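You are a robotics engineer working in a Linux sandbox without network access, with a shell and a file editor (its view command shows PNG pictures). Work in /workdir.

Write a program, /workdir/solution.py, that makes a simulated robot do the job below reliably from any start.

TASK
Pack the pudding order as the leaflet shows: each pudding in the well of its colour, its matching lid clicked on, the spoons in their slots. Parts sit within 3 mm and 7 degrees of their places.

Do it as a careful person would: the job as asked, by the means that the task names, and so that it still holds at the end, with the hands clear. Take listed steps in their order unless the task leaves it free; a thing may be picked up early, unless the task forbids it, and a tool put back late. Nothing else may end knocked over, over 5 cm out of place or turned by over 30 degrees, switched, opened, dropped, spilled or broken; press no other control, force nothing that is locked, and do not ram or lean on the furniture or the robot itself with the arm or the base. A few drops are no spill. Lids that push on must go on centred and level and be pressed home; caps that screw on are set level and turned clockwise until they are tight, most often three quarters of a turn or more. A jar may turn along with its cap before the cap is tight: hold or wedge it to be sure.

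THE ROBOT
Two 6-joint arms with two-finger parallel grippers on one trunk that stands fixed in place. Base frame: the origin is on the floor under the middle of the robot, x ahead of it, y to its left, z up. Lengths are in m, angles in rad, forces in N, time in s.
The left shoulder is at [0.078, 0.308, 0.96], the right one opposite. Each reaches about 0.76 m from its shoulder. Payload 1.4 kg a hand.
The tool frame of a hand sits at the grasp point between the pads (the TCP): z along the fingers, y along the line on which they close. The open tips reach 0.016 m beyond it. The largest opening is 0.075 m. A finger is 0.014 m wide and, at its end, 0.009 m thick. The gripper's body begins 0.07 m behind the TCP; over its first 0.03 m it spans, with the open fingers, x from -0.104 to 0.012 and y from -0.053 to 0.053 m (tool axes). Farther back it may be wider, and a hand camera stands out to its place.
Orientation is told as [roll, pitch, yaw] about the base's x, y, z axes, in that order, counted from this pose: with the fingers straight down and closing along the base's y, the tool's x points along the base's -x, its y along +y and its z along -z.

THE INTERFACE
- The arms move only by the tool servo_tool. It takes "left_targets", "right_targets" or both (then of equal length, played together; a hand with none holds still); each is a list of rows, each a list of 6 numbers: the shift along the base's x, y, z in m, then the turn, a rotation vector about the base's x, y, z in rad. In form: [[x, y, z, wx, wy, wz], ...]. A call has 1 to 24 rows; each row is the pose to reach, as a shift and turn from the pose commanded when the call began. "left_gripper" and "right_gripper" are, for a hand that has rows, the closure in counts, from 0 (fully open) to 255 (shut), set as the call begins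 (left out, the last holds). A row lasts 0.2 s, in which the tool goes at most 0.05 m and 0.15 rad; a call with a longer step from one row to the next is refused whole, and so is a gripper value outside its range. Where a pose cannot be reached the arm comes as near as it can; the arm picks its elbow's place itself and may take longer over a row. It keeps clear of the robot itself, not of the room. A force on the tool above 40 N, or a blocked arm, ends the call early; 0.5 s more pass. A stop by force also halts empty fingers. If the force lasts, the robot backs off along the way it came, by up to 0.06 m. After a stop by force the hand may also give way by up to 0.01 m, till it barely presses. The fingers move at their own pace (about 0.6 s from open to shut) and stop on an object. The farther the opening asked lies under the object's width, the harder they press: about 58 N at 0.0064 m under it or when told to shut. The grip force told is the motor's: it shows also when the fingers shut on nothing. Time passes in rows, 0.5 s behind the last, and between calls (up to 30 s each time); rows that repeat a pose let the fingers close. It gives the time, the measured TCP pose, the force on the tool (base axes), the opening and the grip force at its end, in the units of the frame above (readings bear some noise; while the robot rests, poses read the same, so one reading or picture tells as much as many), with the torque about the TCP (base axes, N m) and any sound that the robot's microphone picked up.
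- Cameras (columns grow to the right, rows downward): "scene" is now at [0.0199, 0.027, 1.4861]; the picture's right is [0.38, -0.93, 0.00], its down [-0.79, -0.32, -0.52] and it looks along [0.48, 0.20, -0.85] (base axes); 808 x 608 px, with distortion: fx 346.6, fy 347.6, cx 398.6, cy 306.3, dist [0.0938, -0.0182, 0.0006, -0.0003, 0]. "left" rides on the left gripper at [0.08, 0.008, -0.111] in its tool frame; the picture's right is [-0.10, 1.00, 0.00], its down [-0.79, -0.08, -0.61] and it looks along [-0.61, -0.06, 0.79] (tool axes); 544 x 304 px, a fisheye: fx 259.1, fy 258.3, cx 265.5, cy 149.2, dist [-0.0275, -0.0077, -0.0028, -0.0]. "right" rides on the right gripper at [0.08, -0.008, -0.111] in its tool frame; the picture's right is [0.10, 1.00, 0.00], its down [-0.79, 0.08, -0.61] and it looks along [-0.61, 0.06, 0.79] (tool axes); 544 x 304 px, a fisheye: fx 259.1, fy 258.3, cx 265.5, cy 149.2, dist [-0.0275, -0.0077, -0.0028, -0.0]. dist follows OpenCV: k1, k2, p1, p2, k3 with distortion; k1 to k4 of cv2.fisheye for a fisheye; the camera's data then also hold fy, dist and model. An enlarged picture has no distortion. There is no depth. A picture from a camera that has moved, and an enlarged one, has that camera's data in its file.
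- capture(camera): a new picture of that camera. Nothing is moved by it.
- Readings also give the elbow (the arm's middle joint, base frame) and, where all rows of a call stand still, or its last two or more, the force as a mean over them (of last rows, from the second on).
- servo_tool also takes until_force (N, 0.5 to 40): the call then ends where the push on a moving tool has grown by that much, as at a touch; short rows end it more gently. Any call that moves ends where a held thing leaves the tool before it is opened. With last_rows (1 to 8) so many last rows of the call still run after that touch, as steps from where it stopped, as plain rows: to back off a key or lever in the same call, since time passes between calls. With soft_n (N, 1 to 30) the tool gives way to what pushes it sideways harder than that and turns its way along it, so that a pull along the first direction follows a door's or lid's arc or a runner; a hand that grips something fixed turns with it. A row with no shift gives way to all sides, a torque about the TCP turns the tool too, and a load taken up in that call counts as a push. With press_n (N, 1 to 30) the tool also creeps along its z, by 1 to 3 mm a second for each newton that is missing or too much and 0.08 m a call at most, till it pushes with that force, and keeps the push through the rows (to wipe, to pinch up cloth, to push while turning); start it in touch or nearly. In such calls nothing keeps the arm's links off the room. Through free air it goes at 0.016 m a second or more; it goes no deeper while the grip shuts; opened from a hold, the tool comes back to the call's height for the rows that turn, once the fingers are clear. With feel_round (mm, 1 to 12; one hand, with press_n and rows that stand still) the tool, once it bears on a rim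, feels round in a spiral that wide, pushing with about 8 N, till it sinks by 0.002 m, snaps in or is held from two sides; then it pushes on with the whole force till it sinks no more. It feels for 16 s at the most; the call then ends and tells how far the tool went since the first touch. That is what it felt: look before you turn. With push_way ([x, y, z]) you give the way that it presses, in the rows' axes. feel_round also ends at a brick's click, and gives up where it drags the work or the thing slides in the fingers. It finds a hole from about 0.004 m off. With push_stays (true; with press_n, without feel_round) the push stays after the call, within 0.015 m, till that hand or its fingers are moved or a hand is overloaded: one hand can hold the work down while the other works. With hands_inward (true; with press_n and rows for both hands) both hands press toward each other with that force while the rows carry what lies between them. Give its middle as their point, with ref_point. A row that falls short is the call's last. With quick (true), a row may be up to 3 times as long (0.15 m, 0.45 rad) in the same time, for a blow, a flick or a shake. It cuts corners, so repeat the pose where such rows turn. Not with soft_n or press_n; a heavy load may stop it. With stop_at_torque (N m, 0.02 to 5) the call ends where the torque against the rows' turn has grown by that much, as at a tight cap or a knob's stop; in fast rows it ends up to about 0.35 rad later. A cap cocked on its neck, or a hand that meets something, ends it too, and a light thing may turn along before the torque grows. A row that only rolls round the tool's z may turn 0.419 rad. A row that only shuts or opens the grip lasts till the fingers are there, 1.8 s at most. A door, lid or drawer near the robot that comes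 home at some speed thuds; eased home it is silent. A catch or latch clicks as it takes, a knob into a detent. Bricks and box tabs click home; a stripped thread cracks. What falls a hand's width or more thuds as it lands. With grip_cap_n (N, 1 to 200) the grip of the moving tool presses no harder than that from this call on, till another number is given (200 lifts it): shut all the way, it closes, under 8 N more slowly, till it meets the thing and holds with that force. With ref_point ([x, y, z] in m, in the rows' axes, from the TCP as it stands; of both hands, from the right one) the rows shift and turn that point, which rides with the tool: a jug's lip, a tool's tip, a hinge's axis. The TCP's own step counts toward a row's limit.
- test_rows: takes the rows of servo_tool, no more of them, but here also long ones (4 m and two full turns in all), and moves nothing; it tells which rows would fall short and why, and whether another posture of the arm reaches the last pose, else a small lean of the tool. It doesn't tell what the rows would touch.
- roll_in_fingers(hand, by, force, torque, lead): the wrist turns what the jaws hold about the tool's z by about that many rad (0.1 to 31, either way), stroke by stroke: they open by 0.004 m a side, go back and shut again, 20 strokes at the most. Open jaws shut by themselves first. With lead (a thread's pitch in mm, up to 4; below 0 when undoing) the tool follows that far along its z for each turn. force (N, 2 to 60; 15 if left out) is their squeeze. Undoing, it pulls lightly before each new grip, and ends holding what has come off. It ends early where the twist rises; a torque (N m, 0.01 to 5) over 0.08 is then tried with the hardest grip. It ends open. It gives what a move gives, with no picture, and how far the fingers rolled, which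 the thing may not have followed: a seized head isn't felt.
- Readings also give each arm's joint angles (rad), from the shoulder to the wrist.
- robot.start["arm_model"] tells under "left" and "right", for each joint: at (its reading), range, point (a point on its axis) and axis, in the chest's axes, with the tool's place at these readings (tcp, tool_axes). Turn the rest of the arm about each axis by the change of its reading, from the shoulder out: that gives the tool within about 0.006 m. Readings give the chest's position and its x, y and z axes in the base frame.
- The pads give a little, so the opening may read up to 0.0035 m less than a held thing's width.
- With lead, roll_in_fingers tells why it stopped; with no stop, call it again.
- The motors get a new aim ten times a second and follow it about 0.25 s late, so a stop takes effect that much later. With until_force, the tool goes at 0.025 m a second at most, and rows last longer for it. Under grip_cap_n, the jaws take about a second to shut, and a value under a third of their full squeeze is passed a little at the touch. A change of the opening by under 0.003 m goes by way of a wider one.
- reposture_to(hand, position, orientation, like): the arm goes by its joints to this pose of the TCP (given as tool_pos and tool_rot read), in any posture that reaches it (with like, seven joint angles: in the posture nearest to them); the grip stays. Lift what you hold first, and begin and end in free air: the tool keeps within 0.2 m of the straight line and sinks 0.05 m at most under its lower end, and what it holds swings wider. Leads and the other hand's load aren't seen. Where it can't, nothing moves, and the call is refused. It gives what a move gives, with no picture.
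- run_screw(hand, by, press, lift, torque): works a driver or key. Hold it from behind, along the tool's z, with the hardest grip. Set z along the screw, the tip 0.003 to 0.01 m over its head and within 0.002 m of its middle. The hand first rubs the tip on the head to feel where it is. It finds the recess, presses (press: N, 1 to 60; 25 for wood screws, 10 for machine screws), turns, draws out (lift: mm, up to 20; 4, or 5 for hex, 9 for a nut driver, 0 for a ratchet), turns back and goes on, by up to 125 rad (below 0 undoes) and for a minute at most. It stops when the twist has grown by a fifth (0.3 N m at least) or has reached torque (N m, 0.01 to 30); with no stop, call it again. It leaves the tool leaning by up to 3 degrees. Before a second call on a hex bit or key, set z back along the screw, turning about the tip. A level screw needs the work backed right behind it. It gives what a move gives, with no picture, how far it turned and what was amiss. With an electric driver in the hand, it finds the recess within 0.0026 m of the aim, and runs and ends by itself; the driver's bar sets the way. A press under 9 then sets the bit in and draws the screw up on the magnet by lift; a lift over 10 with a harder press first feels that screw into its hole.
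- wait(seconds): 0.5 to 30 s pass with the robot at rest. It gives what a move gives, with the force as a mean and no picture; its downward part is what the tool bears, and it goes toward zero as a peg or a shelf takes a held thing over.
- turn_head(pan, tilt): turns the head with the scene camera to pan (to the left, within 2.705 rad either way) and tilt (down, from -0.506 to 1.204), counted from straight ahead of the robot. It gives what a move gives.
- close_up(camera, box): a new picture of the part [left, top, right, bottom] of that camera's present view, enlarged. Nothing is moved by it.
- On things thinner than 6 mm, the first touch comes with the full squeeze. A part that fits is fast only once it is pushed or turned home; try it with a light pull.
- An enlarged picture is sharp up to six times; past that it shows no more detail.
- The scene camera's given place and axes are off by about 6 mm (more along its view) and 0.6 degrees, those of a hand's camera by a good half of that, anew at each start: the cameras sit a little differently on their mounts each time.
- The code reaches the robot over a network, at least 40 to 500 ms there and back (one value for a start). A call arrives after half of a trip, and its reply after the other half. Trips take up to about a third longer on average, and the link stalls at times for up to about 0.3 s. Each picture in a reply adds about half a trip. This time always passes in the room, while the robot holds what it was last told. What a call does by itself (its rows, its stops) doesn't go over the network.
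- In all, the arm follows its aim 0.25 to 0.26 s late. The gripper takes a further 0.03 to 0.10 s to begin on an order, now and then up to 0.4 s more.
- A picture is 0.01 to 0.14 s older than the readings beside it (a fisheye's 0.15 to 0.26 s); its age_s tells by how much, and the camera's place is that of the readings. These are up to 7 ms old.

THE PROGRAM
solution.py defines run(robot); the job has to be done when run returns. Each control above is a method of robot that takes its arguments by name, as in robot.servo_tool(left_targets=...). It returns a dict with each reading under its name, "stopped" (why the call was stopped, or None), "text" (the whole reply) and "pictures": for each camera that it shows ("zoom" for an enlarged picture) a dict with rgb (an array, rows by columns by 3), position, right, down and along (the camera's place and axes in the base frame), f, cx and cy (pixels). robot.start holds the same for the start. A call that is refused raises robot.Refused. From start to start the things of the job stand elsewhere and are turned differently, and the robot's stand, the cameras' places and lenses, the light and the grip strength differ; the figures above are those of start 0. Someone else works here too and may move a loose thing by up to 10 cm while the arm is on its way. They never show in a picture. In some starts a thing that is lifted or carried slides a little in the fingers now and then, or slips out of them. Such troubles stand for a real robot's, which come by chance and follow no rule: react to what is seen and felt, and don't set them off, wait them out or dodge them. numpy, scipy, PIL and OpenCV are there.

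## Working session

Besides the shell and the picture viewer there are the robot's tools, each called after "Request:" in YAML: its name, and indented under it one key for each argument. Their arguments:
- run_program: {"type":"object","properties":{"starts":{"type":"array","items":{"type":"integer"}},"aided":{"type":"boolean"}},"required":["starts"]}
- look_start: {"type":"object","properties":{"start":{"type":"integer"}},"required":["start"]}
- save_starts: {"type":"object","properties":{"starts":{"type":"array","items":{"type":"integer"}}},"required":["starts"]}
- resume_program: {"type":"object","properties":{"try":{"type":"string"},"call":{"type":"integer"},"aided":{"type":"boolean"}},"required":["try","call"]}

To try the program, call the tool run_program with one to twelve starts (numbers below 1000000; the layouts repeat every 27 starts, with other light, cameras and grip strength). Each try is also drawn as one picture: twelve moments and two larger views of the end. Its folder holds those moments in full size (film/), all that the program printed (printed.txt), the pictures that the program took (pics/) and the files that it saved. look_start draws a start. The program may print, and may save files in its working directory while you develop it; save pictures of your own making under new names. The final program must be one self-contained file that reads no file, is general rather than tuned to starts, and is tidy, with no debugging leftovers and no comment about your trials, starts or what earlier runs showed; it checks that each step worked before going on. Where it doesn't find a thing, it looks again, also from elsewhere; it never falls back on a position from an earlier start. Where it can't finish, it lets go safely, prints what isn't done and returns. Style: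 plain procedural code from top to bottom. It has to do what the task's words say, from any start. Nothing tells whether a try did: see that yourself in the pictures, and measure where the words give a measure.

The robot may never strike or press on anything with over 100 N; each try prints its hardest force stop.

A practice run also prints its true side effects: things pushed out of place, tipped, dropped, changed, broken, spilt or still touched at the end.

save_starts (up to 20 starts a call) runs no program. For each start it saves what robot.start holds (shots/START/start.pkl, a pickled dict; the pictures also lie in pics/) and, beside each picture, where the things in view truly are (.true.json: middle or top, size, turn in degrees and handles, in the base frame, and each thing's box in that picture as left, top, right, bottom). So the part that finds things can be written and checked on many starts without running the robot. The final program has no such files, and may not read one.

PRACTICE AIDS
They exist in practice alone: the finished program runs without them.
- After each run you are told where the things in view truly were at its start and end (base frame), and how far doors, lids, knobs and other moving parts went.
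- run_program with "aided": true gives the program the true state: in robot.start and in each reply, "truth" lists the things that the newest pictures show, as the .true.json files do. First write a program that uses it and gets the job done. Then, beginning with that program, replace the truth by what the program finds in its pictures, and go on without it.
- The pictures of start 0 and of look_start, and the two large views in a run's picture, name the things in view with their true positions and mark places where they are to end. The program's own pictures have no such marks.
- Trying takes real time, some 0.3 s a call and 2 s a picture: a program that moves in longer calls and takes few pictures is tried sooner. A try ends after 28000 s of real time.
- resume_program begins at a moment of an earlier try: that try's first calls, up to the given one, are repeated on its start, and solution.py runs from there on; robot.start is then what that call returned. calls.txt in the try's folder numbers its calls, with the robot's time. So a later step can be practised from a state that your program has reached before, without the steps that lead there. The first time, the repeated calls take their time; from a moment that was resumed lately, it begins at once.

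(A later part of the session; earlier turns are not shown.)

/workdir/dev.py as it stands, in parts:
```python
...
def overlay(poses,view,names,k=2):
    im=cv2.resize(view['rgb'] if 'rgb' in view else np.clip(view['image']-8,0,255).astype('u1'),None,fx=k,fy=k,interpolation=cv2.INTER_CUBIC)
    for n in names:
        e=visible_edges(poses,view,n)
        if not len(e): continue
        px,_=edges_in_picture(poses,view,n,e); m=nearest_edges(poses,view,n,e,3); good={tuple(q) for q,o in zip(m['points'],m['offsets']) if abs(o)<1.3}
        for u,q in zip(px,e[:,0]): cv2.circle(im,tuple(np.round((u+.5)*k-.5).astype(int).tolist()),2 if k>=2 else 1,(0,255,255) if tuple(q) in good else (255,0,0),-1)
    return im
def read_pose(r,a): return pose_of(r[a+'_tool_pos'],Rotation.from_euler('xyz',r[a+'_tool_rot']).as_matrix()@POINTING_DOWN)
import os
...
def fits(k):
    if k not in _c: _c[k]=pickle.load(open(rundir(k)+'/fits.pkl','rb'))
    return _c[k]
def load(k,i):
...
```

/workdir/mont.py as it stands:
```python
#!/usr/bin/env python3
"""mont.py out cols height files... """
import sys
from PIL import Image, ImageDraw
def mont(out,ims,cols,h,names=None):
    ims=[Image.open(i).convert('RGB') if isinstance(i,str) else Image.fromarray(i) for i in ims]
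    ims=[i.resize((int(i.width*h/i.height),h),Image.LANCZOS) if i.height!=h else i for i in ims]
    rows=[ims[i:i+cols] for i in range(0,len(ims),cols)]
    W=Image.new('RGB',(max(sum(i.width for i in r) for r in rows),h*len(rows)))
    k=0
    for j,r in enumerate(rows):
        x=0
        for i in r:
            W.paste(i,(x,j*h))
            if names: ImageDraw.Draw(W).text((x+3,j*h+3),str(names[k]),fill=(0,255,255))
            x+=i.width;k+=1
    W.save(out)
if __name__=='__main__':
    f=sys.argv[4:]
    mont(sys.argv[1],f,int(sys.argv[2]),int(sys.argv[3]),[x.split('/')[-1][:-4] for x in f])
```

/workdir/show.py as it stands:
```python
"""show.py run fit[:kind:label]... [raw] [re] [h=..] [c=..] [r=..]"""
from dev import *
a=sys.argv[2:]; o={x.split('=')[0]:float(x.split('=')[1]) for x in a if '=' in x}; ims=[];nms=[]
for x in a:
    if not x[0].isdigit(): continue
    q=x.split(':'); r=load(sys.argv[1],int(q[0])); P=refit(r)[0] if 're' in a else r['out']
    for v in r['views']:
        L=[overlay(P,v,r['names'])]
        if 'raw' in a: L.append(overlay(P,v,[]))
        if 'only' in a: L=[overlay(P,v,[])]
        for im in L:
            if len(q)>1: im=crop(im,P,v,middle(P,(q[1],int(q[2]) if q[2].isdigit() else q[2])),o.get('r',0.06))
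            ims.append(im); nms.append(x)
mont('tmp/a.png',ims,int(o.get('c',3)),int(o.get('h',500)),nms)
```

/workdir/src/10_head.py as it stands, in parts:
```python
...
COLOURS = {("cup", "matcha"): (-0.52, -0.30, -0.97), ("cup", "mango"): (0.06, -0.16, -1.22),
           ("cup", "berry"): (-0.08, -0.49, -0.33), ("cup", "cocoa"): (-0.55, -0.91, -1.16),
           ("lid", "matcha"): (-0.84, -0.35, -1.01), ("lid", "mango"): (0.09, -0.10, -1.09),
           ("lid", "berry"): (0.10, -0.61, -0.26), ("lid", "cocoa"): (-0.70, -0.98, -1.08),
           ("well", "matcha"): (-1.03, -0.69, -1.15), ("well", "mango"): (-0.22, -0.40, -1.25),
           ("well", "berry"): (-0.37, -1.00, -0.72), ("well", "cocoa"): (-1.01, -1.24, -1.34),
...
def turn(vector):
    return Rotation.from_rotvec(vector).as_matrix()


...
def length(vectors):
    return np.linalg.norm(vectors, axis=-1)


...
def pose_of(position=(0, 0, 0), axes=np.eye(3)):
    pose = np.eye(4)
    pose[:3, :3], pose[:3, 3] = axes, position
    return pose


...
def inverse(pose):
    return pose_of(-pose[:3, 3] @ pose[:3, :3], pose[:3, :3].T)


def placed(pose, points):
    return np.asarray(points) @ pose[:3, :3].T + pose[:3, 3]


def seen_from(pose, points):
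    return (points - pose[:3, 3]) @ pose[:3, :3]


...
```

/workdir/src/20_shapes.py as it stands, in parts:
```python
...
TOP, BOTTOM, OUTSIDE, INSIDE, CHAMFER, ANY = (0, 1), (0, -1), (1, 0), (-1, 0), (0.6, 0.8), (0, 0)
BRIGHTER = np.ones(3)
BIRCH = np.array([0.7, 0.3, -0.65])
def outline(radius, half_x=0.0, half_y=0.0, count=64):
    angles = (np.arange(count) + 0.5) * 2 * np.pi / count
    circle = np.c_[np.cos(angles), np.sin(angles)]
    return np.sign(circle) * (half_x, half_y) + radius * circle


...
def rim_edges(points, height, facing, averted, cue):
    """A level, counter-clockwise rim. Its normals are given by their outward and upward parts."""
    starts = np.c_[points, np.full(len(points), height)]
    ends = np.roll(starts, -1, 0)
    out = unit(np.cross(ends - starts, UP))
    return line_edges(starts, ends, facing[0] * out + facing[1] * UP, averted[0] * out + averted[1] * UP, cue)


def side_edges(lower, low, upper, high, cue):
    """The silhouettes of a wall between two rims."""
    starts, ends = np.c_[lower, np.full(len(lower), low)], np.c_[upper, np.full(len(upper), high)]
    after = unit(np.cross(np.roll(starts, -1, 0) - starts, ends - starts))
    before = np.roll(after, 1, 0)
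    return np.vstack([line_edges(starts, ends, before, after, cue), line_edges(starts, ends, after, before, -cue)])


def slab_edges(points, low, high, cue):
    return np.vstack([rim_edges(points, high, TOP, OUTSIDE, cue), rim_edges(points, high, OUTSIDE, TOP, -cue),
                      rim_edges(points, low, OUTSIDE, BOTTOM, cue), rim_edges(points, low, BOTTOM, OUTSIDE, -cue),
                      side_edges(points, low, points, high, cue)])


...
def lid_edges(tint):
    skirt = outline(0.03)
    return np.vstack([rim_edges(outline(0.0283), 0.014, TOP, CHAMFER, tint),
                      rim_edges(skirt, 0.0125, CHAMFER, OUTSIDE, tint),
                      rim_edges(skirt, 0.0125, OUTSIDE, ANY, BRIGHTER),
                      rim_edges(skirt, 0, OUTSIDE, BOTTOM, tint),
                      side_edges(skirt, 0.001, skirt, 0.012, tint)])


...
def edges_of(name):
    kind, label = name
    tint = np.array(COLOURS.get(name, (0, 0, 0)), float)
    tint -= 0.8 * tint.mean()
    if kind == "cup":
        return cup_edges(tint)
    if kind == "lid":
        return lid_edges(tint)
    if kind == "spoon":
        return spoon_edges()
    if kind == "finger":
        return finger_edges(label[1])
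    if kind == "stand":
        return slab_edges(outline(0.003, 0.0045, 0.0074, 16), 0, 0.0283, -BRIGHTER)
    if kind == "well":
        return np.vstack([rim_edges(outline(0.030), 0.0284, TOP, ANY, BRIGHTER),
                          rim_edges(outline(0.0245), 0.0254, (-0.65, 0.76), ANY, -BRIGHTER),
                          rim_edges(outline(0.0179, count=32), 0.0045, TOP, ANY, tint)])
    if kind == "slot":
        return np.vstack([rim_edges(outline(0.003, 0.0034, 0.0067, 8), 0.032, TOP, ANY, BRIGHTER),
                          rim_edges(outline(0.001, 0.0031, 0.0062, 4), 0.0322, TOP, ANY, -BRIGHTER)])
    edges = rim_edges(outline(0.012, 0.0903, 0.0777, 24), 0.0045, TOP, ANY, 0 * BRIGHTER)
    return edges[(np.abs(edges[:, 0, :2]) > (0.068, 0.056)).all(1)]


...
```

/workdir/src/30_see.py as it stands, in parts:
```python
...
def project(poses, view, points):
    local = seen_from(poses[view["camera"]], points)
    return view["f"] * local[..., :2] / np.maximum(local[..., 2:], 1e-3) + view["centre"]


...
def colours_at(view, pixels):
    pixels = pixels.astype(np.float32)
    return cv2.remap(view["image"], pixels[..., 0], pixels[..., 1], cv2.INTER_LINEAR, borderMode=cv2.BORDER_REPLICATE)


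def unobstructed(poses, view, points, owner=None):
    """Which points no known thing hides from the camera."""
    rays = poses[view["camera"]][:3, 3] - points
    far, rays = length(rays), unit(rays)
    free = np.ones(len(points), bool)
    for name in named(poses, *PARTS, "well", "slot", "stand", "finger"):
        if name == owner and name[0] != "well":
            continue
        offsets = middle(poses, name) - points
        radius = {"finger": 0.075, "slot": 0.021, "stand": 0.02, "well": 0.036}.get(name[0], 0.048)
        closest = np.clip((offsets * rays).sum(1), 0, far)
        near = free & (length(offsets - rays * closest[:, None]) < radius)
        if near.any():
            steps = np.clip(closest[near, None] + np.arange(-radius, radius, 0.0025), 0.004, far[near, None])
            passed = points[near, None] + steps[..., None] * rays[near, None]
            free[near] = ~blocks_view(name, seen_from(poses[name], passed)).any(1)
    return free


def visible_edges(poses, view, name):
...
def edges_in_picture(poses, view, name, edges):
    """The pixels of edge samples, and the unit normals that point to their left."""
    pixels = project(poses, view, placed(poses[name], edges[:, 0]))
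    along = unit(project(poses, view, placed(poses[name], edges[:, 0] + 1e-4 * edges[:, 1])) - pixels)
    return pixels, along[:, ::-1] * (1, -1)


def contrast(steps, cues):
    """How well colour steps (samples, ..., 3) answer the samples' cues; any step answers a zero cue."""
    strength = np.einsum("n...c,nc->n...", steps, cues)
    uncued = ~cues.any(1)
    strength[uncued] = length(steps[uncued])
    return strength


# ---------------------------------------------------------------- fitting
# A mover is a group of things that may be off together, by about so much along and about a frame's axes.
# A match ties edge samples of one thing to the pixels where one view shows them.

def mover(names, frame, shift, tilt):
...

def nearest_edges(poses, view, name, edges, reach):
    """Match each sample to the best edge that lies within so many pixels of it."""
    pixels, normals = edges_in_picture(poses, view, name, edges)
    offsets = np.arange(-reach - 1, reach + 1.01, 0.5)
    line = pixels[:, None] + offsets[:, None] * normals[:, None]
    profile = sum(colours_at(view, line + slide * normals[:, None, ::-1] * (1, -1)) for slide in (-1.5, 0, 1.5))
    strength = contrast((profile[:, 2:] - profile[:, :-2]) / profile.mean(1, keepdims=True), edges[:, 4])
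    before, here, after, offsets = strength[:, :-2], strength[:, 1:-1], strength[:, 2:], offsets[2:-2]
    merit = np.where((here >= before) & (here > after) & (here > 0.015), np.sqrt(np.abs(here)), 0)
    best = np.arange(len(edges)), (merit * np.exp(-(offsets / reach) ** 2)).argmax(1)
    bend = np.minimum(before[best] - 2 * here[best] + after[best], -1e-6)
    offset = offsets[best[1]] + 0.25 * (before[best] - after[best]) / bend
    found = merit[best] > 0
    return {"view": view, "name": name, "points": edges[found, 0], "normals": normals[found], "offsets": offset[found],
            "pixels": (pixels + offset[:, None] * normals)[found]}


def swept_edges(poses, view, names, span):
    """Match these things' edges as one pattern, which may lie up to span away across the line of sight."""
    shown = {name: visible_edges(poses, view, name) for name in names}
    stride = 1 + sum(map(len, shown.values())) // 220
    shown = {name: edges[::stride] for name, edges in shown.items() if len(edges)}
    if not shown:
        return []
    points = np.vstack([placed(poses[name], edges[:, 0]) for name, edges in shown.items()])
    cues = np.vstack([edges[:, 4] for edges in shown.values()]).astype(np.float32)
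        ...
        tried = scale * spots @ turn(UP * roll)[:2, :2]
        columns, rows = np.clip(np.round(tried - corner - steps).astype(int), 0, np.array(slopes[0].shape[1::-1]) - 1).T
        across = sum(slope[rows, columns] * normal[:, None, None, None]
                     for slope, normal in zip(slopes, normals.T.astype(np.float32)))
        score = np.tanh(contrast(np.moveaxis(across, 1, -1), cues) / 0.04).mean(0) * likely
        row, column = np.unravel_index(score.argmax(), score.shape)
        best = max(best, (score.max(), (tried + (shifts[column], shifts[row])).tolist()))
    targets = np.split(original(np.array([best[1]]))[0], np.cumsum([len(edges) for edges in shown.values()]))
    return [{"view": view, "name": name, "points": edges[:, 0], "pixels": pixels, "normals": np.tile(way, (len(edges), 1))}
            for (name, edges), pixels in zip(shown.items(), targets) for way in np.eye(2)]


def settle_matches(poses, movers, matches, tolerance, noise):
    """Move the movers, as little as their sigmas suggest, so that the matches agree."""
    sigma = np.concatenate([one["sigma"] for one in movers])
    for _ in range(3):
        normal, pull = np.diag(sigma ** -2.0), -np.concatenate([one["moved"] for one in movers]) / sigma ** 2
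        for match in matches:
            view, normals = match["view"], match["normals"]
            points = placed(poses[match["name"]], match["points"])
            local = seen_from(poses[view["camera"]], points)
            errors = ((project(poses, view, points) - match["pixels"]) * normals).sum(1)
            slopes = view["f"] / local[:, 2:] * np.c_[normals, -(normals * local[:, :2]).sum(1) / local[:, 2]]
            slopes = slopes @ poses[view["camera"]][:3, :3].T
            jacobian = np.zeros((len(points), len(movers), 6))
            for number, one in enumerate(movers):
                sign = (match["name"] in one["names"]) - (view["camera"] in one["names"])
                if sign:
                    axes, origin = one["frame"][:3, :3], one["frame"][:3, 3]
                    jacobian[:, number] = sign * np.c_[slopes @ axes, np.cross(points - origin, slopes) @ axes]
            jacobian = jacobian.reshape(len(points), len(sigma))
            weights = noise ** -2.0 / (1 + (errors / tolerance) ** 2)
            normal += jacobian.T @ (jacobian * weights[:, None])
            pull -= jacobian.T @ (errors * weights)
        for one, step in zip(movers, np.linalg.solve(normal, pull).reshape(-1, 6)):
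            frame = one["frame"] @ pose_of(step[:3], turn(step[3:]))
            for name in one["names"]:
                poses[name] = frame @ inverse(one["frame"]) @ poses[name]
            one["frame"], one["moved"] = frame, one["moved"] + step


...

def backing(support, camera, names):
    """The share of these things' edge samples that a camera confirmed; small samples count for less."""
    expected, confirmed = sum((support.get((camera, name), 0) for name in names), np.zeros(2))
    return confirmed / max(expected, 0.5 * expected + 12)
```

```bash
cd /workdir && python3 - <<'E'
import re
s=open('src/30_see.py').read()
a=s.index('def contrast('); b=s.index('# ---------------------------------------------------------------- fitting')
s=s[:a]+'''def contrast(steps, cues):
    """How well colour steps (samples, ..., 3) speak for an edge: best if they follow the samples' cues."""
    anyway = np.where(cues.any(1), ANYWAY, UNCUED).reshape(-1, *[1] * (steps.ndim - 2))
    return np.maximum(np.einsum("n...c,nc->n...", steps, cues), anyway * length(steps))


'''+s[b:]
s=s.replace('''# A match ties edge samples of one thing to the pixels where one view shows them.
''','''# A match ties edge samples of one thing to the places where one view may show them: for each sample a
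# pixel, a normal, and a few offsets along that normal, each with a merit from 0 to 1.

ANYWAY, UNCUED, STRONG, FAINT, TRIES, SPREAD = 0.35, 0.7, 0.04, 0.012, 32, 4.0

''')
a=s.index('def nearest_edges('); b=s.index('def swept_edges(')
s=s[:a]+'''def nearby_edges(poses, view, name, reach):
    """Match each visible sample to the best edges that lie within so many pixels of it."""
    edges = visible_edges(poses, view, name)
    if not len(edges):
        return []
    pixels, normals = edges_in_picture(poses, view, name, edges)
    offsets = np.arange(-reach - 1, reach + 1.01, 0.5)
    line = pixels[:, None] + offsets[:, None] * normals[:, None]
    profile = sum(colours_at(view, line + slide * normals[:, None, ::-1] * (1, -1)) for slide in (-1.5, 0, 1.5))
    strength = contrast(2 * (profile[:, 2:] - profile[:, :-2]) / (profile[:, 2:] + profile[:, :-2] + 60), edges[:, 4])
    before, here, after = strength[:, :-2], strength[:, 1:-1], strength[:, 2:]
    merits = np.where((here >= before) & (here > after), np.tanh(np.maximum(here - FAINT, 0) / STRONG), 0)
    offsets = offsets[2:-2] + 0.25 * (before - after) / np.minimum(before - 2 * here + after, -1e-6)
    best = np.arange(len(edges))[:, None], np.argsort(-merits)[:, :4]
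    return [{"view": view, "name": name, "points": edges[:, 0], "pixels": pixels, "normals": normals,
             "offsets": offsets[best].clip(-reach, reach), "merits": merits[best]}]


'''+s[b:]
s=s.replace('''"normals": np.tile(way, (len(edges), 1))}
''','''"normals": np.tile(way, (len(edges), 1)),
             "offsets": np.zeros((len(edges), 1)), "merits": np.full((len(edges), 1), 0.1)}
''')
a=s.index('def settle_matches('); b=s.index('def backing(')
s=s[:a]+'''def misfits(poses, movers, match):
    """How far a match's samples lie from their edges, and how that changes as each mover goes by one sigma."""
    view, normals = match["view"], match["normals"]
    points = placed(poses[match["name"]], match["points"])
    local = seen_from(poses[view["camera"]], points)
    errors = ((project(poses, view, points) - match["pixels"]) * normals).sum(1)[:, None] - match["offsets"]
    pulls = view["f"] / local[:, 2:] * np.c_[normals, -(normals * local[:, :2]).sum(1) / local[:, 2]]
    pulls = pulls @ poses[view["camera"]][:3, :3].T
    slopes = np.zeros((len(points), len(movers), 6))
    for number, one in enumerate(movers):
        if moves(one, match):
            axes, origin = one["frame"][:3, :3], one["frame"][:3, 3]
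            slopes[:, number] = moves(one, match) * np.c_[pulls @ axes, np.cross(points - origin, pulls) @ axes] * one["sigma"]
    return errors, slopes.reshape(len(points), -1), match["merits"]


def moves(one, match):
    return (match["name"] in one["names"]) - (match["view"]["camera"] in one["names"])


def settle(poses, movers, matches, tolerances, tries=1):
    """Move the movers, as little as their sigmas suggest, so that the matches agree. Edges that run close
    together are easily mistaken for each other, so the best of several tries from scattered guesses counts."""
    rows = [misfits(poses, movers, match) for match in matches if any(moves(one, match) for one in movers)]
    if not rows:
        return
    errors, slopes, merits = map(np.vstack, zip(*rows))
    moved, prior = np.concatenate([one["moved"] for one in movers]), np.eye(slopes.shape[1])
    scatter = np.linalg.cholesky(np.linalg.inv(prior / 2 + slopes.T @ slopes / len(slopes) / (SPREAD ** 2 / 4)))
    steps = np.random.default_rng(0).normal(size=(tries, len(moved))) @ scatter.T * (np.arange(tries) > 0)[:, None]
    for tolerance in tolerances:
        off = errors + (steps @ slopes.T)[..., None]
        agreement = merits / (1 + (off / tolerance) ** 2) ** 2
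        weights = (agreement * (agreement == agreement.max(2, keepdims=True))) / 4
        normal = prior + (slopes.T * weights.sum(2)[:, None]) @ slopes
        steps -= np.linalg.solve(normal, ((weights * off).sum(2) @ slopes + steps + moved)[..., None])[..., 0]
    best = steps[(agreement.max(2).sum(1) / 4 - ((steps + moved) ** 2).sum(1) / 2).argmax()]
    for one, step in zip(movers, best.reshape(-1, 6)):
        frame = one["frame"] @ pose_of((step * one["sigma"])[:3], turn((step * one["sigma"])[3:]))
        for name in one["names"]:
            poses[name] = frame @ inverse(one["frame"]) @ poses[name]
        one["frame"], one["moved"] = frame, one["moved"] + step


def fit(poses, views, names, movers, sweeps=()):
    """Fit these things to the views. Each sweep (view, names, span) first finds some of them roughly.
    Gives the new poses and, for each camera and thing, how many edge samples should show and how many do."""
    def matched(reach):
        return [match for view in views for name in names for match in nearby_edges(poses, view, name, reach)]

    poses, rough = dict(poses), []
    for view, group, span in sweeps:
        rough = [match for match in rough if match["view"] is not view or match["name"] not in group]
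        rough += swept_edges(poses, view, group, span)
        for _ in range(2):
            settle(poses, movers, rough, [np.inf])
    settle(poses, movers, matched(12), (10, 8, 6, 5))
    matches = matched(12)
    for one in movers:
        settle(poses, [one], matches, (4, 3, 2.5, 2, 1.5, 1.5), TRIES)
    matches = matched(4)
    for _ in range(2):
        settle(poses, movers, matches, (2, 1.5, 1.5))
    support = {(view["camera"][1], name): np.zeros(2) for view in views for name in names}
    for match in matches:
        errors, _, merits = misfits(poses, movers, match)
        support[match["view"]["camera"][1], match["name"]] += len(merits), ((np.abs(errors) < 1.2) & (merits > 0)).any(1).sum()
    return poses, support


'''+s[b:]
open('src/30_see.py','w').write(s)

s=open('src/20_shapes.py').read()
s=s.replace('''                      rim_edges(skirt, 0.0125, CHAMFER, OUTSIDE, tint),
                      rim_edges(skirt, 0.0125, OUTSIDE, ANY, BRIGHTER),
''','''                      rim_edges(outline(0.0283), 0.014, CHAMFER, ANY, UNKNOWN),
                      rim_edges(skirt, 0.0125, CHAMFER, OUTSIDE, tint),
                      rim_edges(skirt, 0.0125, OUTSIDE, ANY, UNKNOWN),
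''').replace("BRIGHTER = np.ones(3)","BRIGHTER, UNKNOWN = np.ones(3), np.zeros(3)").replace("0 * BRIGHTER","UNKNOWN")
open('src/20_shapes.py','w').write(s)

s=open('dev.py').read()
a=s.index('        e=visible_edges(poses,view,n)'); b=s.index('    return im\ndef read_pose')
s=s[:a]+'''        for m in nearby_edges(poses,view,n,4):
            good=((np.abs(m['offsets'])<1.2)&(m['merits']>0)).any(1)
            for u,g in zip(m['pixels'],good): cv2.circle(im,tuple(np.round((u+.5)*k-.5).astype(int).tolist()),2 if k>=2 else 1,(0,255,255) if g else (255,0,0),-1)
'''+s[b:]
open('dev.py','w').write(s)
E
export OMP_NUM_THREADS=1 OPENBLAS_NUM_THREADS=1; time python3 show.py 11.36 93:lid:matcha 70:cup:cocoa 133:cup:berry 102:cup:mango 103:cup:mango 135:cup:berry re c=3 h=560 r=0.055
```

```text
real	0m7.810s
user	0m7.166s
sys	0m0.614s
```

View /workdir/tmp/a.png

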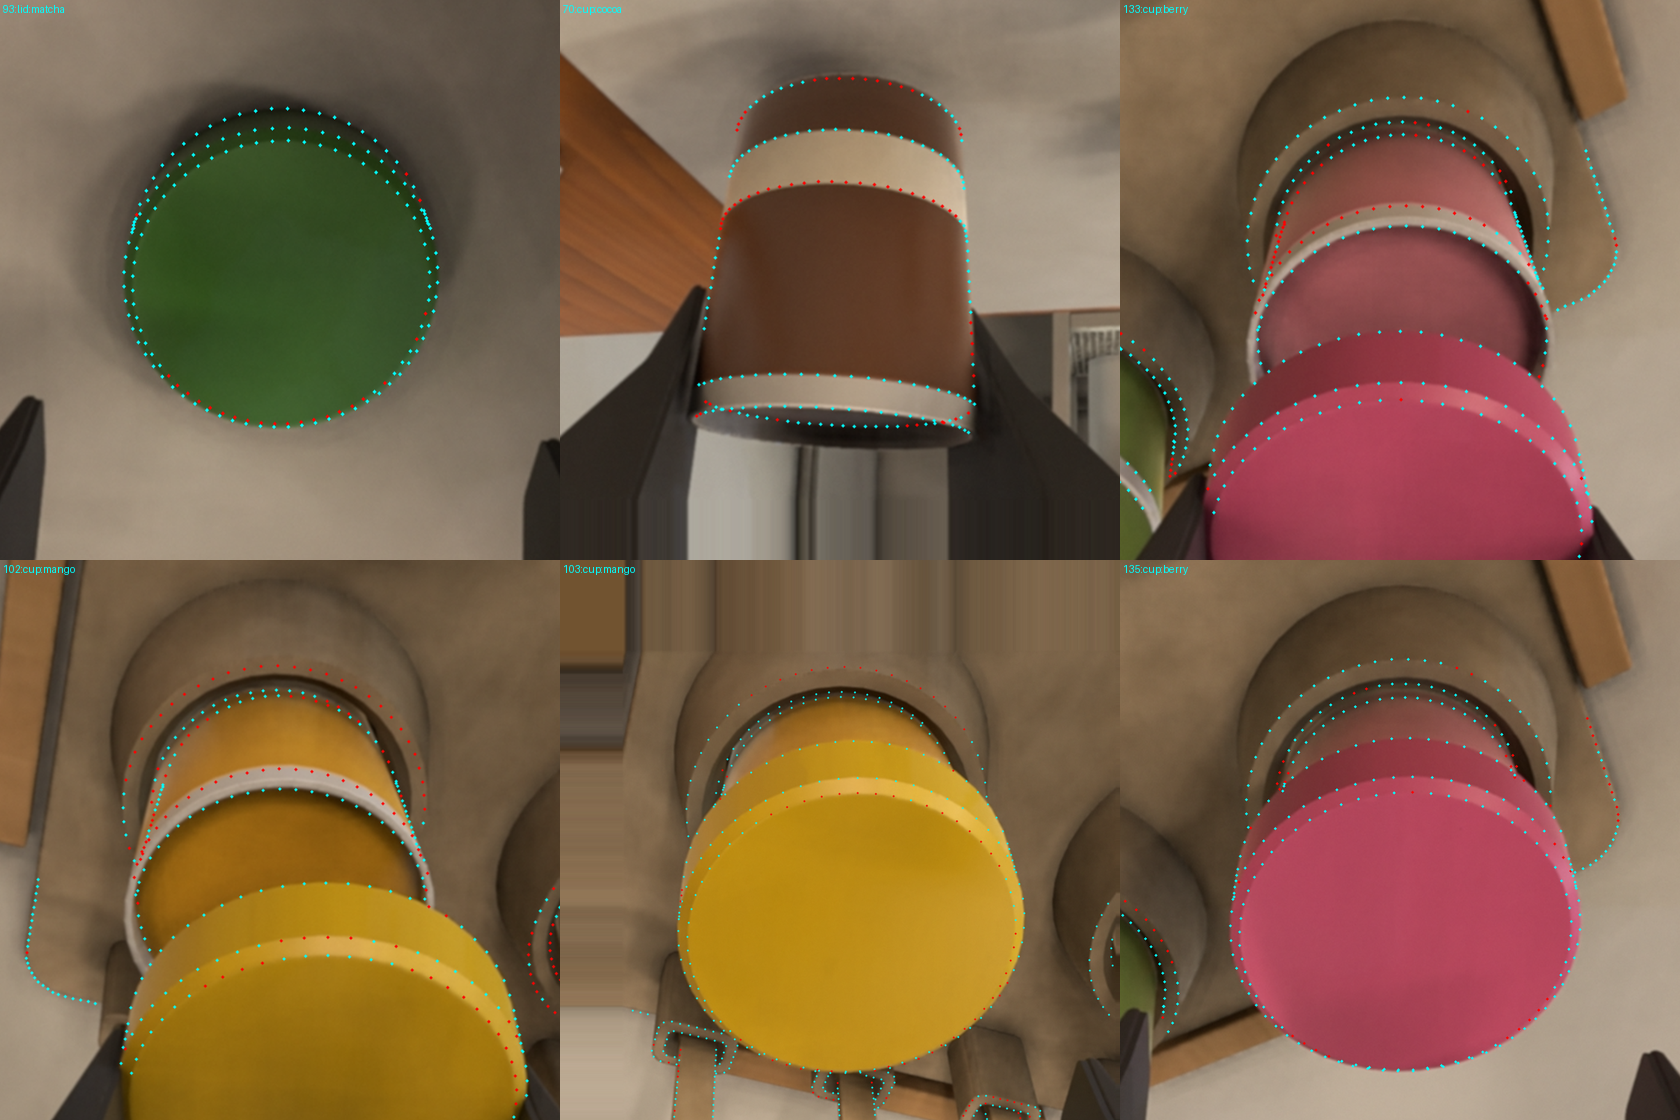

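```bash
cd /workdir && cat bundle.py; export OMP_NUM_THREADS=1 OPENBLAS_NUM_THREADS=1; python3 show.py 11.36 62:well:matcha 63:cup:matcha 66:well:mango 67:cup:mango 89:well:berry 90:cup:berry only c=3 h=560 r=0.06
```

```text
"""joint fit of model dimensions"""
import dev
from dev import *
def tint_of(name):
    t=np.array(COLOURS.get(name,(0,0,0)),float); return t-0.8*t.mean()
def m_cup(p,tint):
    return np.vstack([rim_edges(outline(p['pud_r']),p['pud_z'],INSIDE,ANY,tint),
      rim_edges(outline(p['in_r']),p['in_z'],TOP,INSIDE,tint),
      rim_edges(outline(p['col_r']),p['col_z'],OUTSIDE,ANY,-tint),
      rim_edges(outline(p['b1_r']),p['b1_z'],OUTSIDE,ANY,tint),
      rim_edges(outline(p['b0_r']),p['b0_z'],OUTSIDE,ANY,-tint),
      rim_edges(outline(p['ft_r']),p['ft_z'],OUTSIDE,BOTTOM,tint),
      rim_edges(outline(p['out_r']),0.06,TOP,OUTSIDE,0*tint),
      side_edges(outline(p['s0_r']),0.022,outline(p['s1_r']),0.052,tint)])
def m_lid(p,tint):
    return np.vstack([rim_edges(outline(p['top_r']), 0.014, TOP, CHAMFER, tint),
      rim_edges(outline(p['sh_r']), p['sh_z'], CHAMFER, OUTSIDE, tint),
      rim_edges(outline(p['sh_r']), p['sh_z'], OUTSIDE, ANY, BRIGHTER),
      rim_edges(outline(p['ft_r']), p['ft_z'], OUTSIDE, BOTTOM, tint),
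      side_edges(outline(p['ft_r']), 0.001, outline(p['sh_r']), 0.012, tint)])
def m_well(p,tint):
    return np.vstack([rim_edges(outline(p['o_r']), p['o_z'], TOP, ANY, BRIGHTER),
      rim_edges(outline(p['i_r']), p['i_z'], (-0.65, 0.76), ANY, -BRIGHTER),
      rim_edges(outline(p['d_r'], count=32), p['d_z'], TOP, ANY, tint)])
def m_slot(p,tint):
    return np.vstack([rim_edges(outline(0.003,p['ox'],p['oy'],8)+(p['cx'],0), p['oz'], TOP, ANY, BRIGHTER),
      rim_edges(outline(0.001,p['ix'],p['iy'],4)+(p['cx'],0), p['iz'], TOP, ANY, -BRIGHTER)])
def m_stand(p,tint): return slab_edges(outline(0.003,p['x'],p['y'],16),p['z0'],p['z1'],-BRIGHTER)
def m_spoon(p,tint):
    bowl = np.linspace(-1.19, np.pi + 1.19, 33)
    shape = np.vstack([np.c_[np.linspace(-p['w'], p['w'], 9), np.full(9,p['z0'])], np.c_[p['a'] * np.cos(bowl), p['c'] + p['b'] * np.sin(bowl)]])
    edges = slab_edges(shape, -p['t'], p['t'], BIRCH); edges[:, :4] = np.roll(edges[:, :4], 1, 2); return edges
PAR={'cup':dict(pud_r=.0256,pud_z=.056,in_r=.0255,in_z=.06,col_r=.0272,col_z=.0565,b1_r=.0238,b1_z=.0196,b0_r=.023,b0_z=.010,ft_r=.022,ft_z=0,out_r=.027,s0_r=.024,s1_r=.0265),
 'lid':dict(top_r=.028,sh_r=.03,sh_z=.0125,ft_r=.03,ft_z=0),'well':dict(o_r=.03,o_z=.0282,i_r=.0245,i_z=.0252,d_r=.0179,d_z=.0045),
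 'slot':dict(ox=.00335,oy=.0067,oz=.032,ix=.0026,iy=.00605,iz=.031,cx=0),'stand':dict(x=.0045,y=.00775,z0=0,z1=.028),'spoon':dict(w=.004,z0=0,a=.011,b=.016,c=.079,t=.0015)}
if os.path.exists('tmp/par.pkl') and 'fresh' not in sys.argv: PAR=pickle.load(open('tmp/par.pkl','rb'))
FIX={('cup','out_r'):.027,('lid','sh_r'):.03,('lid','ft_z'):0,('spoon','z0'):0,('spoon','a'):.011}
MOD={k:globals()['m_'+k] for k in PAR}; old=dev.edges_of; C={}
def eo(name):
    if name[0] not in PAR: return old(name)
    if name not in C: C[name]=MOD[name[0]](PAR[name[0]],tint_of(name))
    return C[name]
dev.edges_of=eo
KEYS=[(k,q) for k in PAR for q in PAR[k]]
def deriv(name):
    e=eo(name); D=np.zeros((len(e),len(KEYS),3))
    if name[0] in PAR:
        for i,(k,q) in enumerate(KEYS):
            if k==name[0]: D[:,i]=(MOD[k]({**PAR[k],q:PAR[k][q]+1e-8},tint_of(name))[:,0]-e[:,0])/1e-8
    return {tuple(p):d for p,d in zip(e[:,0],D)}
if __name__=='__main__':
  L=[(k,i) for k in sys.argv[1].split(',') for i,r in enumerate(fits(k)) if any(v['camera'][1]!='scene' for v in r['views']) and r['names'][0][0]!='finger']
  R=[load(*x) for x in L]
  for r in R: r['cur']=r['out']
  for it in range(int(sys.argv[2])):
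    C.clear(); DV={}; N=np.zeros((len(KEYS),)*2); g=np.zeros(len(KEYS)); tot={}
    for r in R:
        views=[v for v in r['views']]
        mv=copy.deepcopy(r['movers'])
        for m in mv: m['sigma']=m['sigma']*1.0
        P,sup=fit(r['cur'],views,r['names'],mv); r['cur']=P
        for (c,n),v in sup.items():
            if c!='scene': tot[n[0]]=tot.get(n[0],0)+v
        sig=np.concatenate([m['sigma'] for m in mv]); K=len(sig); A=np.zeros((K+len(KEYS),)*2); A[:K,:K]=np.diag(sig**-2.); b=np.zeros(len(A))
        for view in views:
            if view['camera'][1]=='scene': continue
            for n in r['names']:
                e=visible_edges(P,view,n)
                if not len(e): continue
                reach=6 if it<2 else 3.5
                m=nearest_edges(P,view,n,e,reach)
                if not len(m['points']): continue
                if n not in DV: DV[n]=deriv(n)
                pts=placed(P[n],m['points']); loc=seen_from(P[view['camera']],pts); nor=m['normals']; err=((project(P,view,pts)-m['pixels'])*nor).sum(1)
                sl=view['f']/loc[:,2:]*np.c_[nor,-(nor*loc[:,:2]).sum(1)/loc[:,2]]@P[view['camera']][:3,:3].T
                J=np.zeros((len(pts),len(mv),6))
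                for j,o in enumerate(mv):
                    s=(n in o['names'])-(view['camera'] in o['names'])
                    if s: ax,og=o['frame'][:3,:3],o['frame'][:3,3]; J[:,j]=s*np.c_[sl@ax,np.cross(pts-og,sl)@ax]
                D=np.array([DV[n][tuple(p)] for p in m['points']]); J=np.c_[J.reshape(len(pts),K),np.einsum('nkc,nc->nk',D,sl@P[n][:3,:3])]
                w=0.25/(1+(err/(reach/3))**2); A+=J.T@(J*w[:,None]); b-=J.T@(err*w)
        S=np.linalg.solve(A[:K,:K],np.c_[A[:K,K:],b[:K]]); N+=A[K:,K:]-A[K:,:K]@S[:,:-1]; g+=b[K:]-A[K:,:K]@S[:,-1]
    pr=np.array([1e-6 if k in FIX else 0.0005 for k in KEYS])
    cur=np.array([PAR[k][q] for k,q in KEYS]); tgt=np.array([FIX.get(k,c) for k,c in zip(KEYS,cur)])
    H=N+np.diag(pr**-2.); d=np.linalg.solve(H,g+(tgt-cur)/pr**2); sd=np.sqrt(np.diag(np.linalg.inv(H)))
    for (k,q),x in zip(KEYS,d): PAR[k][q]+=float(x)
    print(it,{k:round(v[1]/v[0],2) for k,v in tot.items() if v[0]},flush=True)
  for k in PAR: print(k,' '.join(f"{q}={PAR[k][q]*1000:.2f}({sd[KEYS.index((k,q))]*1000:.2f})" for q in PAR[k]))
  pickle.dump(PAR,open('tmp/par.pkl','wb'))
```

View /workdir/tmp/a.png

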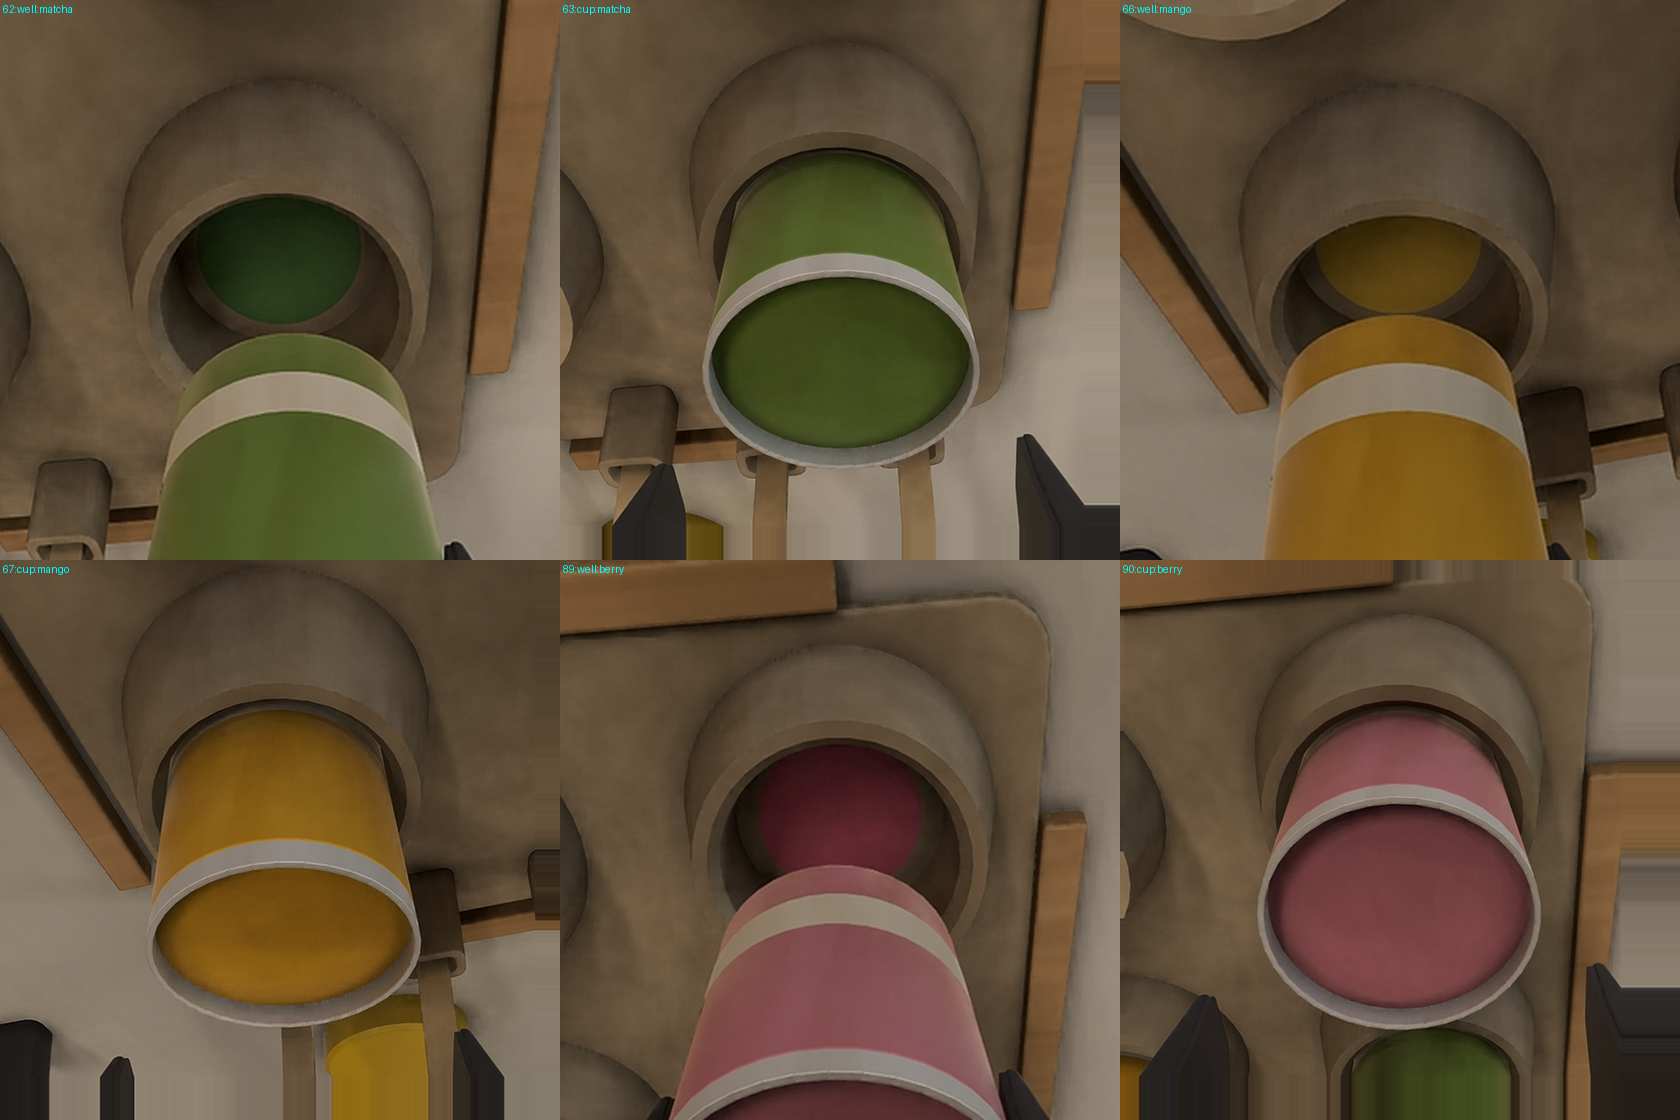

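```bash
cd /workdir && python3 - <<'E'
s=open('src/30_see.py').read()
s=s.replace('''            steps = np.clip(closest[near, None] + np.arange(-radius, radius, 0.0025), 0.004, far[near, None])
''','''            steps = closest[near, None] + np.arange(-radius, radius, 0.0025)
            steps = np.clip(steps, 0.005 if name == owner else 0.001, far[near, None])
''')
open('src/30_see.py','w').write(s)
E
cat > bundle.py <<'E'
"""joint fit of model dimensions"""
import dev
from dev import *
def tint_of(name):
    t=np.array(COLOURS.get(name,(0,0,0)),float); return t-0.8*t.mean()
FUN=(-0.65,0.76)
def m_cup(p,tint):
    return dict(pud=rim_edges(outline(p['pud_r']),p['pud_z'],INSIDE,ANY,tint),
      inn=rim_edges(outline(p['in_r']),p['in_z'],TOP,INSIDE,tint),
      col=rim_edges(outline(p['col_r']),p['col_z'],OUTSIDE,ANY,-tint),
      b1=rim_edges(outline(p['b1_r']),p['b1_z'],OUTSIDE,ANY,tint),
      b0=rim_edges(outline(p['b0_r']),p['b0_z'],OUTSIDE,ANY,-tint),
      ft=rim_edges(outline(p['ft_r']),p['ft_z'],OUTSIDE,BOTTOM,tint),
      out=rim_edges(outline(p['out_r']),p['out_z'],TOP,OUTSIDE,0*tint),
      side=side_edges(outline(p['s0_r']),0.022,outline(p['s1_r']),0.052,tint))
def m_lid(p,tint):
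    return dict(topfar=rim_edges(outline(p['top_r']), 0.014, TOP, CHAMFER, tint),topnear=rim_edges(outline(p['top_r']), 0.014, CHAMFER,ANY, 0*tint),
      shfar=rim_edges(outline(p['sh_r']), p['sh_z'], CHAMFER, OUTSIDE, tint),
      shnear=rim_edges(outline(p['sh_r']), p['sh_z'], OUTSIDE, ANY, 0*tint),
      ft=rim_edges(outline(p['ft_r']), p['ft_z'], OUTSIDE, BOTTOM, tint),
      side=side_edges(outline(p['ft_r']), 0.001, outline(p['sh_r']), 0.012, tint))
def m_well(p,tint):
    return dict(ofar=rim_edges(outline(p['o_r']), p['o_z'], TOP, (1,.2), BRIGHTER),onear=rim_edges(outline(p['o_r']), p['o_z'], (1,.2), ANY, 0*BRIGHTER),
      mnear=rim_edges(outline(p['m_r']), p['o_z'], TOP, FUN, -BRIGHTER),mfar=rim_edges(outline(p['m_r']), p['o_z'], FUN,ANY, -BRIGHTER),
      fun=rim_edges(outline(p['i_r']), p['i_z'], FUN, ANY, -BRIGHTER),
      base=rim_edges(outline(p['b_r']), 0.004, (1,.2), ANY, 0*BRIGHTER),side=side_edges(outline(p['b_r']),0.004,outline(p['o_r']),p['o_z'],0*tint),
      disc=rim_edges(outline(p['d_r'], count=32), p['d_z'], TOP, ANY, tint))
def m_slot(p,tint):
    return dict(o=rim_edges(outline(0.003,p['ox'],p['oy'],8)+(p['cx'],0), p['oz'], TOP, ANY, BRIGHTER),
      i=rim_edges(outline(0.001,p['ix'],p['iy'],4)+(p['cx'],0), p['iz'], TOP, ANY, -BRIGHTER))
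def m_stand(p,tint): return dict(a=slab_edges(outline(0.003,p['x'],p['y'],16),p['z0'],p['z1'],-BRIGHTER))
def m_spoon(p,tint):
    bowl = np.linspace(-1.19, np.pi + 1.19, 33)
    shape = np.vstack([np.c_[np.linspace(-p['w'], p['w'], 9), np.full(9,p['z0'])], np.c_[p['a'] * np.cos(bowl), p['c'] + p['b'] * np.sin(bowl)]])
    edges = slab_edges(shape, -p['t'], p['t'], BIRCH); edges[:, :4] = np.roll(edges[:, :4], 1, 2); return dict(a=edges)
def m_plate(p,tint):
    edges = rim_edges(outline(p['r'], p['x']-p['r'], p['y']-p['r'], 24), p['z'], TOP, ANY, UNKNOWN)
    return dict(a=edges[(np.abs(edges[:, 0, :2]) > (0.068, 0.056)).all(1)])
PAR={'cup':dict(pud_r=.0257,pud_z=.0549,in_r=.0259,in_z=.06,col_r=.0267,col_z=.055,b1_r=.024,b1_z=.0215,b0_r=.0233,b0_z=.0116,ft_r=.0226,ft_z=0.0015,out_r=.027,out_z=.06,s0_r=.024,s1_r=.0261),
 'lid':dict(top_r=.0283,sh_r=.03,sh_z=.0125,ft_r=.03,ft_z=0),'well':dict(o_r=.03,o_z=.0284,m_r=.027,b_r=.034,i_r=.0245,i_z=.0254,d_r=.0179,d_z=.0045),
 'slot':dict(ox=.0034,oy=.0067,oz=.032,ix=.0031,iy=.0062,iz=.0322,cx=0),'stand':dict(x=.0045,y=.0074,z0=0,z1=.0283),'spoon':dict(w=.004,z0=0,a=.011,b=.016,c=.079,t=.0014),'plate':dict(r=.012,x=.1023,y=.0897,z=.0045)}
if os.path.exists('tmp/par2.pkl') and 'fresh' not in sys.argv: PAR=pickle.load(open('tmp/par2.pkl','rb'))
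FIX={('cup','in_z'):.06,('lid','sh_r'):.03,('spoon','z0'):0,('spoon','a'):.011}
MOD={k:globals()['m_'+k] for k in PAR}; old=dev.edges_of; C={}; G={}
def eo(name):
    if name[0] not in PAR: return old(name)
    if name not in C:
        g=MOD[name[0]](PAR[name[0]],tint_of(name)); C[name]=np.vstack(list(g.values())); G[name]=[k for k,v in g.items() for _ in v]
    return C[name]
dev.edges_of=eo
KEYS=[(k,q) for k in PAR for q in PAR[k]]
def deriv(name):
    e=eo(name); D=np.zeros((len(e),len(KEYS),3))
    if name[0] in PAR:
        for i,(k,q) in enumerate(KEYS):
            if k==name[0]: D[:,i]=(np.vstack(list(MOD[k]({**PAR[k],q:PAR[k][q]+1e-9},tint_of(name)).values()))[:,0]-e[:,0])/1e-9
    return {r.tobytes():(d,g) for r,d,g in zip(e,D,G[name])}
if __name__=='__main__':
  L=[(k,i) for k in sys.argv[1].split(',') for i,r in enumerate(fits(k)) if any(v['camera'][1]!='scene' for v in r['views']) and r['names'][0][0]!='finger' and not (k=='10' and i>168 and i%3)]
  R=[load(*x) for x in L]; print(len(R))
  for r in R: r['cur']=r['out']
  for it in range(int(sys.argv[2])):
    C.clear(); DV={}; N=np.zeros((len(KEYS),)*2); g=np.zeros(len(KEYS)); tot={}; ST={}
    for r in R:
        views=[v for v in r['views']]
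        mv=copy.deepcopy(r['movers'])
        P,sup=fit(r['cur'],views,r['names'],mv); r['cur']=P
        for (c,n),v in sup.items():
            if c!='scene': tot[n[0]]=tot.get(n[0],0)+v
        K=6*len(mv); A=np.zeros((K+len(KEYS),)*2); A[:K,:K]=np.eye(K); b=np.zeros(len(A))
        for view in views:
            if view['camera'][1]=='scene': continue
            for n in r['names']:
              for m in nearby_edges(P,view,n,8):
                if backing(sup,view['camera'][1],[n])<0.35: continue
                e=visible_edges(P,view,n)
                if n not in DV: DV[n]=deriv(n)
                E,J,M=misfits(P,mv,m); tol=3 if it<2 else 1.5
                ag=M/(1+(E/tol)**2)**2; k=np.arange(len(E)),ag.argmax(1); err=E[k]; w=ag[k]/4
                pts=placed(P[n],m['points']); loc=seen_from(P[view['camera']],pts); nor=m['normals']
                sl=view['f']/loc[:,2:]*np.c_[nor,-(nor*loc[:,:2]).sum(1)/loc[:,2]]@P[view['camera']][:3,:3].T
                D=np.array([DV[n][p.tobytes()][0] for p in e]); J=np.c_[J,np.einsum('nkc,nc->nk',D,sl@P[n][:3,:3])]
                A+=J.T@(J*w[:,None]); b-=J.T@(err*w)
                hit=((np.abs(E)<1.2)&(M>0)).any(1); ch=((np.abs(np.abs(E)-5.6)<.6)&(M>0)).any(1)
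                for p,h,c,mm in zip(e,hit,ch,M[k]): ST.setdefault((n[0],DV[n][p.tobytes()][1]),[]).append((h,c,mm*h))
        S=np.linalg.solve(A[:K,:K],np.c_[A[:K,K:],b[:K]]); N+=A[K:,K:]-A[K:,:K]@S[:,:-1]; g+=b[K:]-A[K:,:K]@S[:,-1]
    pr=np.array([1e-6 if k in FIX else 0.0005 for k in KEYS])
    cur=np.array([PAR[k][q] for k,q in KEYS]); tgt=np.array([FIX.get(k,c) for k,c in zip(KEYS,cur)])
    H=N+np.diag(pr**-2.); d=np.linalg.solve(H,g+(tgt-cur)/pr**2); sd=np.sqrt(np.diag(np.linalg.inv(H)))
    for (k,q),x in zip(KEYS,d): PAR[k][q]+=float(x)*(1 if (k,q) in FIX else 1.6)
    print(it,{k:round(float(v[1]/v[0]),2) for k,v in tot.items() if v[0]},flush=True)
  for k in PAR: print(k,' '.join(f"{q}={PAR[k][q]*1000:.2f}({sd[KEYS.index((k,q))]*1000:.2f})" for q in PAR[k]))
  for k in sorted(ST): print(k,len(ST[k]),np.round(np.mean(ST[k],0),2))
  pickle.dump(PAR,open('tmp/par2.pkl','wb'))
E
export OMP_NUM_THREADS=1 OPENBLAS_NUM_THREADS=1; time python3 bundle.py 9.0,10,11.31,11.36 5 fresh
```

```text
197
0 {'stand': 0.9, 'spoon': 0.89, 'cup': 0.81, 'plate': 0.85, 'well': 0.89, 'slot': 0.85, 'lid': 0.8}
1 {'stand': 0.91, 'spoon': 0.92, 'cup': 0.89, 'plate': 0.92, 'well': 0.91, 'slot': 0.89, 'lid': 0.83}
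2 {'stand': 0.91, 'spoon': 0.92, 'cup': 0.91, 'plate': 0.94, 'well': 0.92, 'slot': 0.89, 'lid': 0.83}
3 {'stand': 0.92, 'spoon': 0.92, 'cup': 0.91, 'plate': 0.94, 'well': 0.92, 'slot': 0.89, 'lid': 0.84}
4 {'stand': 0.92, 'spoon': 0.92, 'cup': 0.91, 'plate': 0.94, 'well': 0.92, 'slot': 0.89, 'lid': 0.84}
cup pud_r=25.43(0.03) pud_z=54.82(0.06) in_r=25.67(0.03) in_z=60.00(0.00) col_r=26.57(0.03) col_z=54.67(0.03) b1_r=23.90(0.03) b1_z=21.98(0.06) b0_r=23.10(0.04) b0_z=11.57(0.07) ft_r=22.04(0.04) ft_z=0.95(0.09) out_r=27.01(0.03) out_z=59.83(0.06) s0_r=23.85(0.03) s1_r=26.31(0.03)
lid top_r=28.22(0.01) sh_r=30.00(0.00) sh_z=12.30(0.02) ft_r=30.02(0.02) ft_z=-0.01(0.04)
well o_r=30.01(0.01) o_z=27.94(0.03) m_r=26.90(0.01) b_r=33.97(0.01) i_r=24.49(0.01) i_z=24.89(0.03) d_r=17.93(0.04) d_z=4.04(0.07)
slot ox=3.52(0.02) oy=6.87(0.02) oz=31.76(0.04) ix=3.08(0.02) iy=6.23(0.03) iz=31.96(0.05) cx=0.02(0.02)
stand x=4.34(0.02) y=7.26(0.04) z0=0.21(0.15) z1=28.40(0.14)
spoon w=4.80(0.06) z0=-0.00(0.00) a=11.00(0.00) b=15.81(0.10) c=78.53(0.15) t=1.34(0.01)
plate r=12.31(0.13) x=102.41(0.03) y=90.04(0.04) z=3.73(0.06)
('cup', 'b0') 2071 [0.95 0.12 0.85]
('cup', 'b1') 2357 [0.94 0.18 0.87]
('cup', 'col') 3895 [0.92 0.15 0.9 ]
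('cup', 'ft') 2092 [0.89 0.2  0.77]
('cup', 'inn') 3725 [0.95 0.35 0.94]
('cup', 'out') 3258 [0.91 0.3  0.86]
('cup', 'pud') 3370 [0.85 0.34 0.81]
('cup', 'side') 4581 [0.86 0.24 0.79]
('lid', 'ft') 4022 [0.96 0.23 0.88]
('lid', 'shfar') 3289 [0.94 0.16 0.92]
('lid', 'shnear') 3754 [0.92 0.19 0.85]
('lid', 'side') 1401 [0.85 0.21 0.81]
('lid', 'topfar') 570 [0.95 0.06 0.92]
('lid', 'topnear') 7112 [0.8  0.13 0.64]
('plate', 'a') 2261 [0.94 0.26 0.89]
('slot', 'i') 2319 [0.88 0.4  0.87]
('slot', 'o') 3336 [0.91 0.25 0.86]
('spoon', 'a') 7246 [0.92 0.16 0.8 ]
('stand', 'a') 4732 [0.92 0.28 0.9 ]
('well', 'base') 12004 [0.93 0.34 0.84]
('well', 'disc') 1645 [0.99 0.2  0.96]
('well', 'fun') 5082 [0.91 0.33 0.88]
('well', 'mfar') 7738 [0.92 0.35 0.88]
('well', 'mnear') 184 [0.99 0.28 0.99]
('well', 'ofar') 2242 [0.92 0.24 0.78]
('well', 'onear') 6299 [0.93 0.2  0.76]
('well', 'side') 3003 [0.9  0.27 0.7 ]
real	7m29.911s
user	7m25.768s
sys	0m2.411s
```

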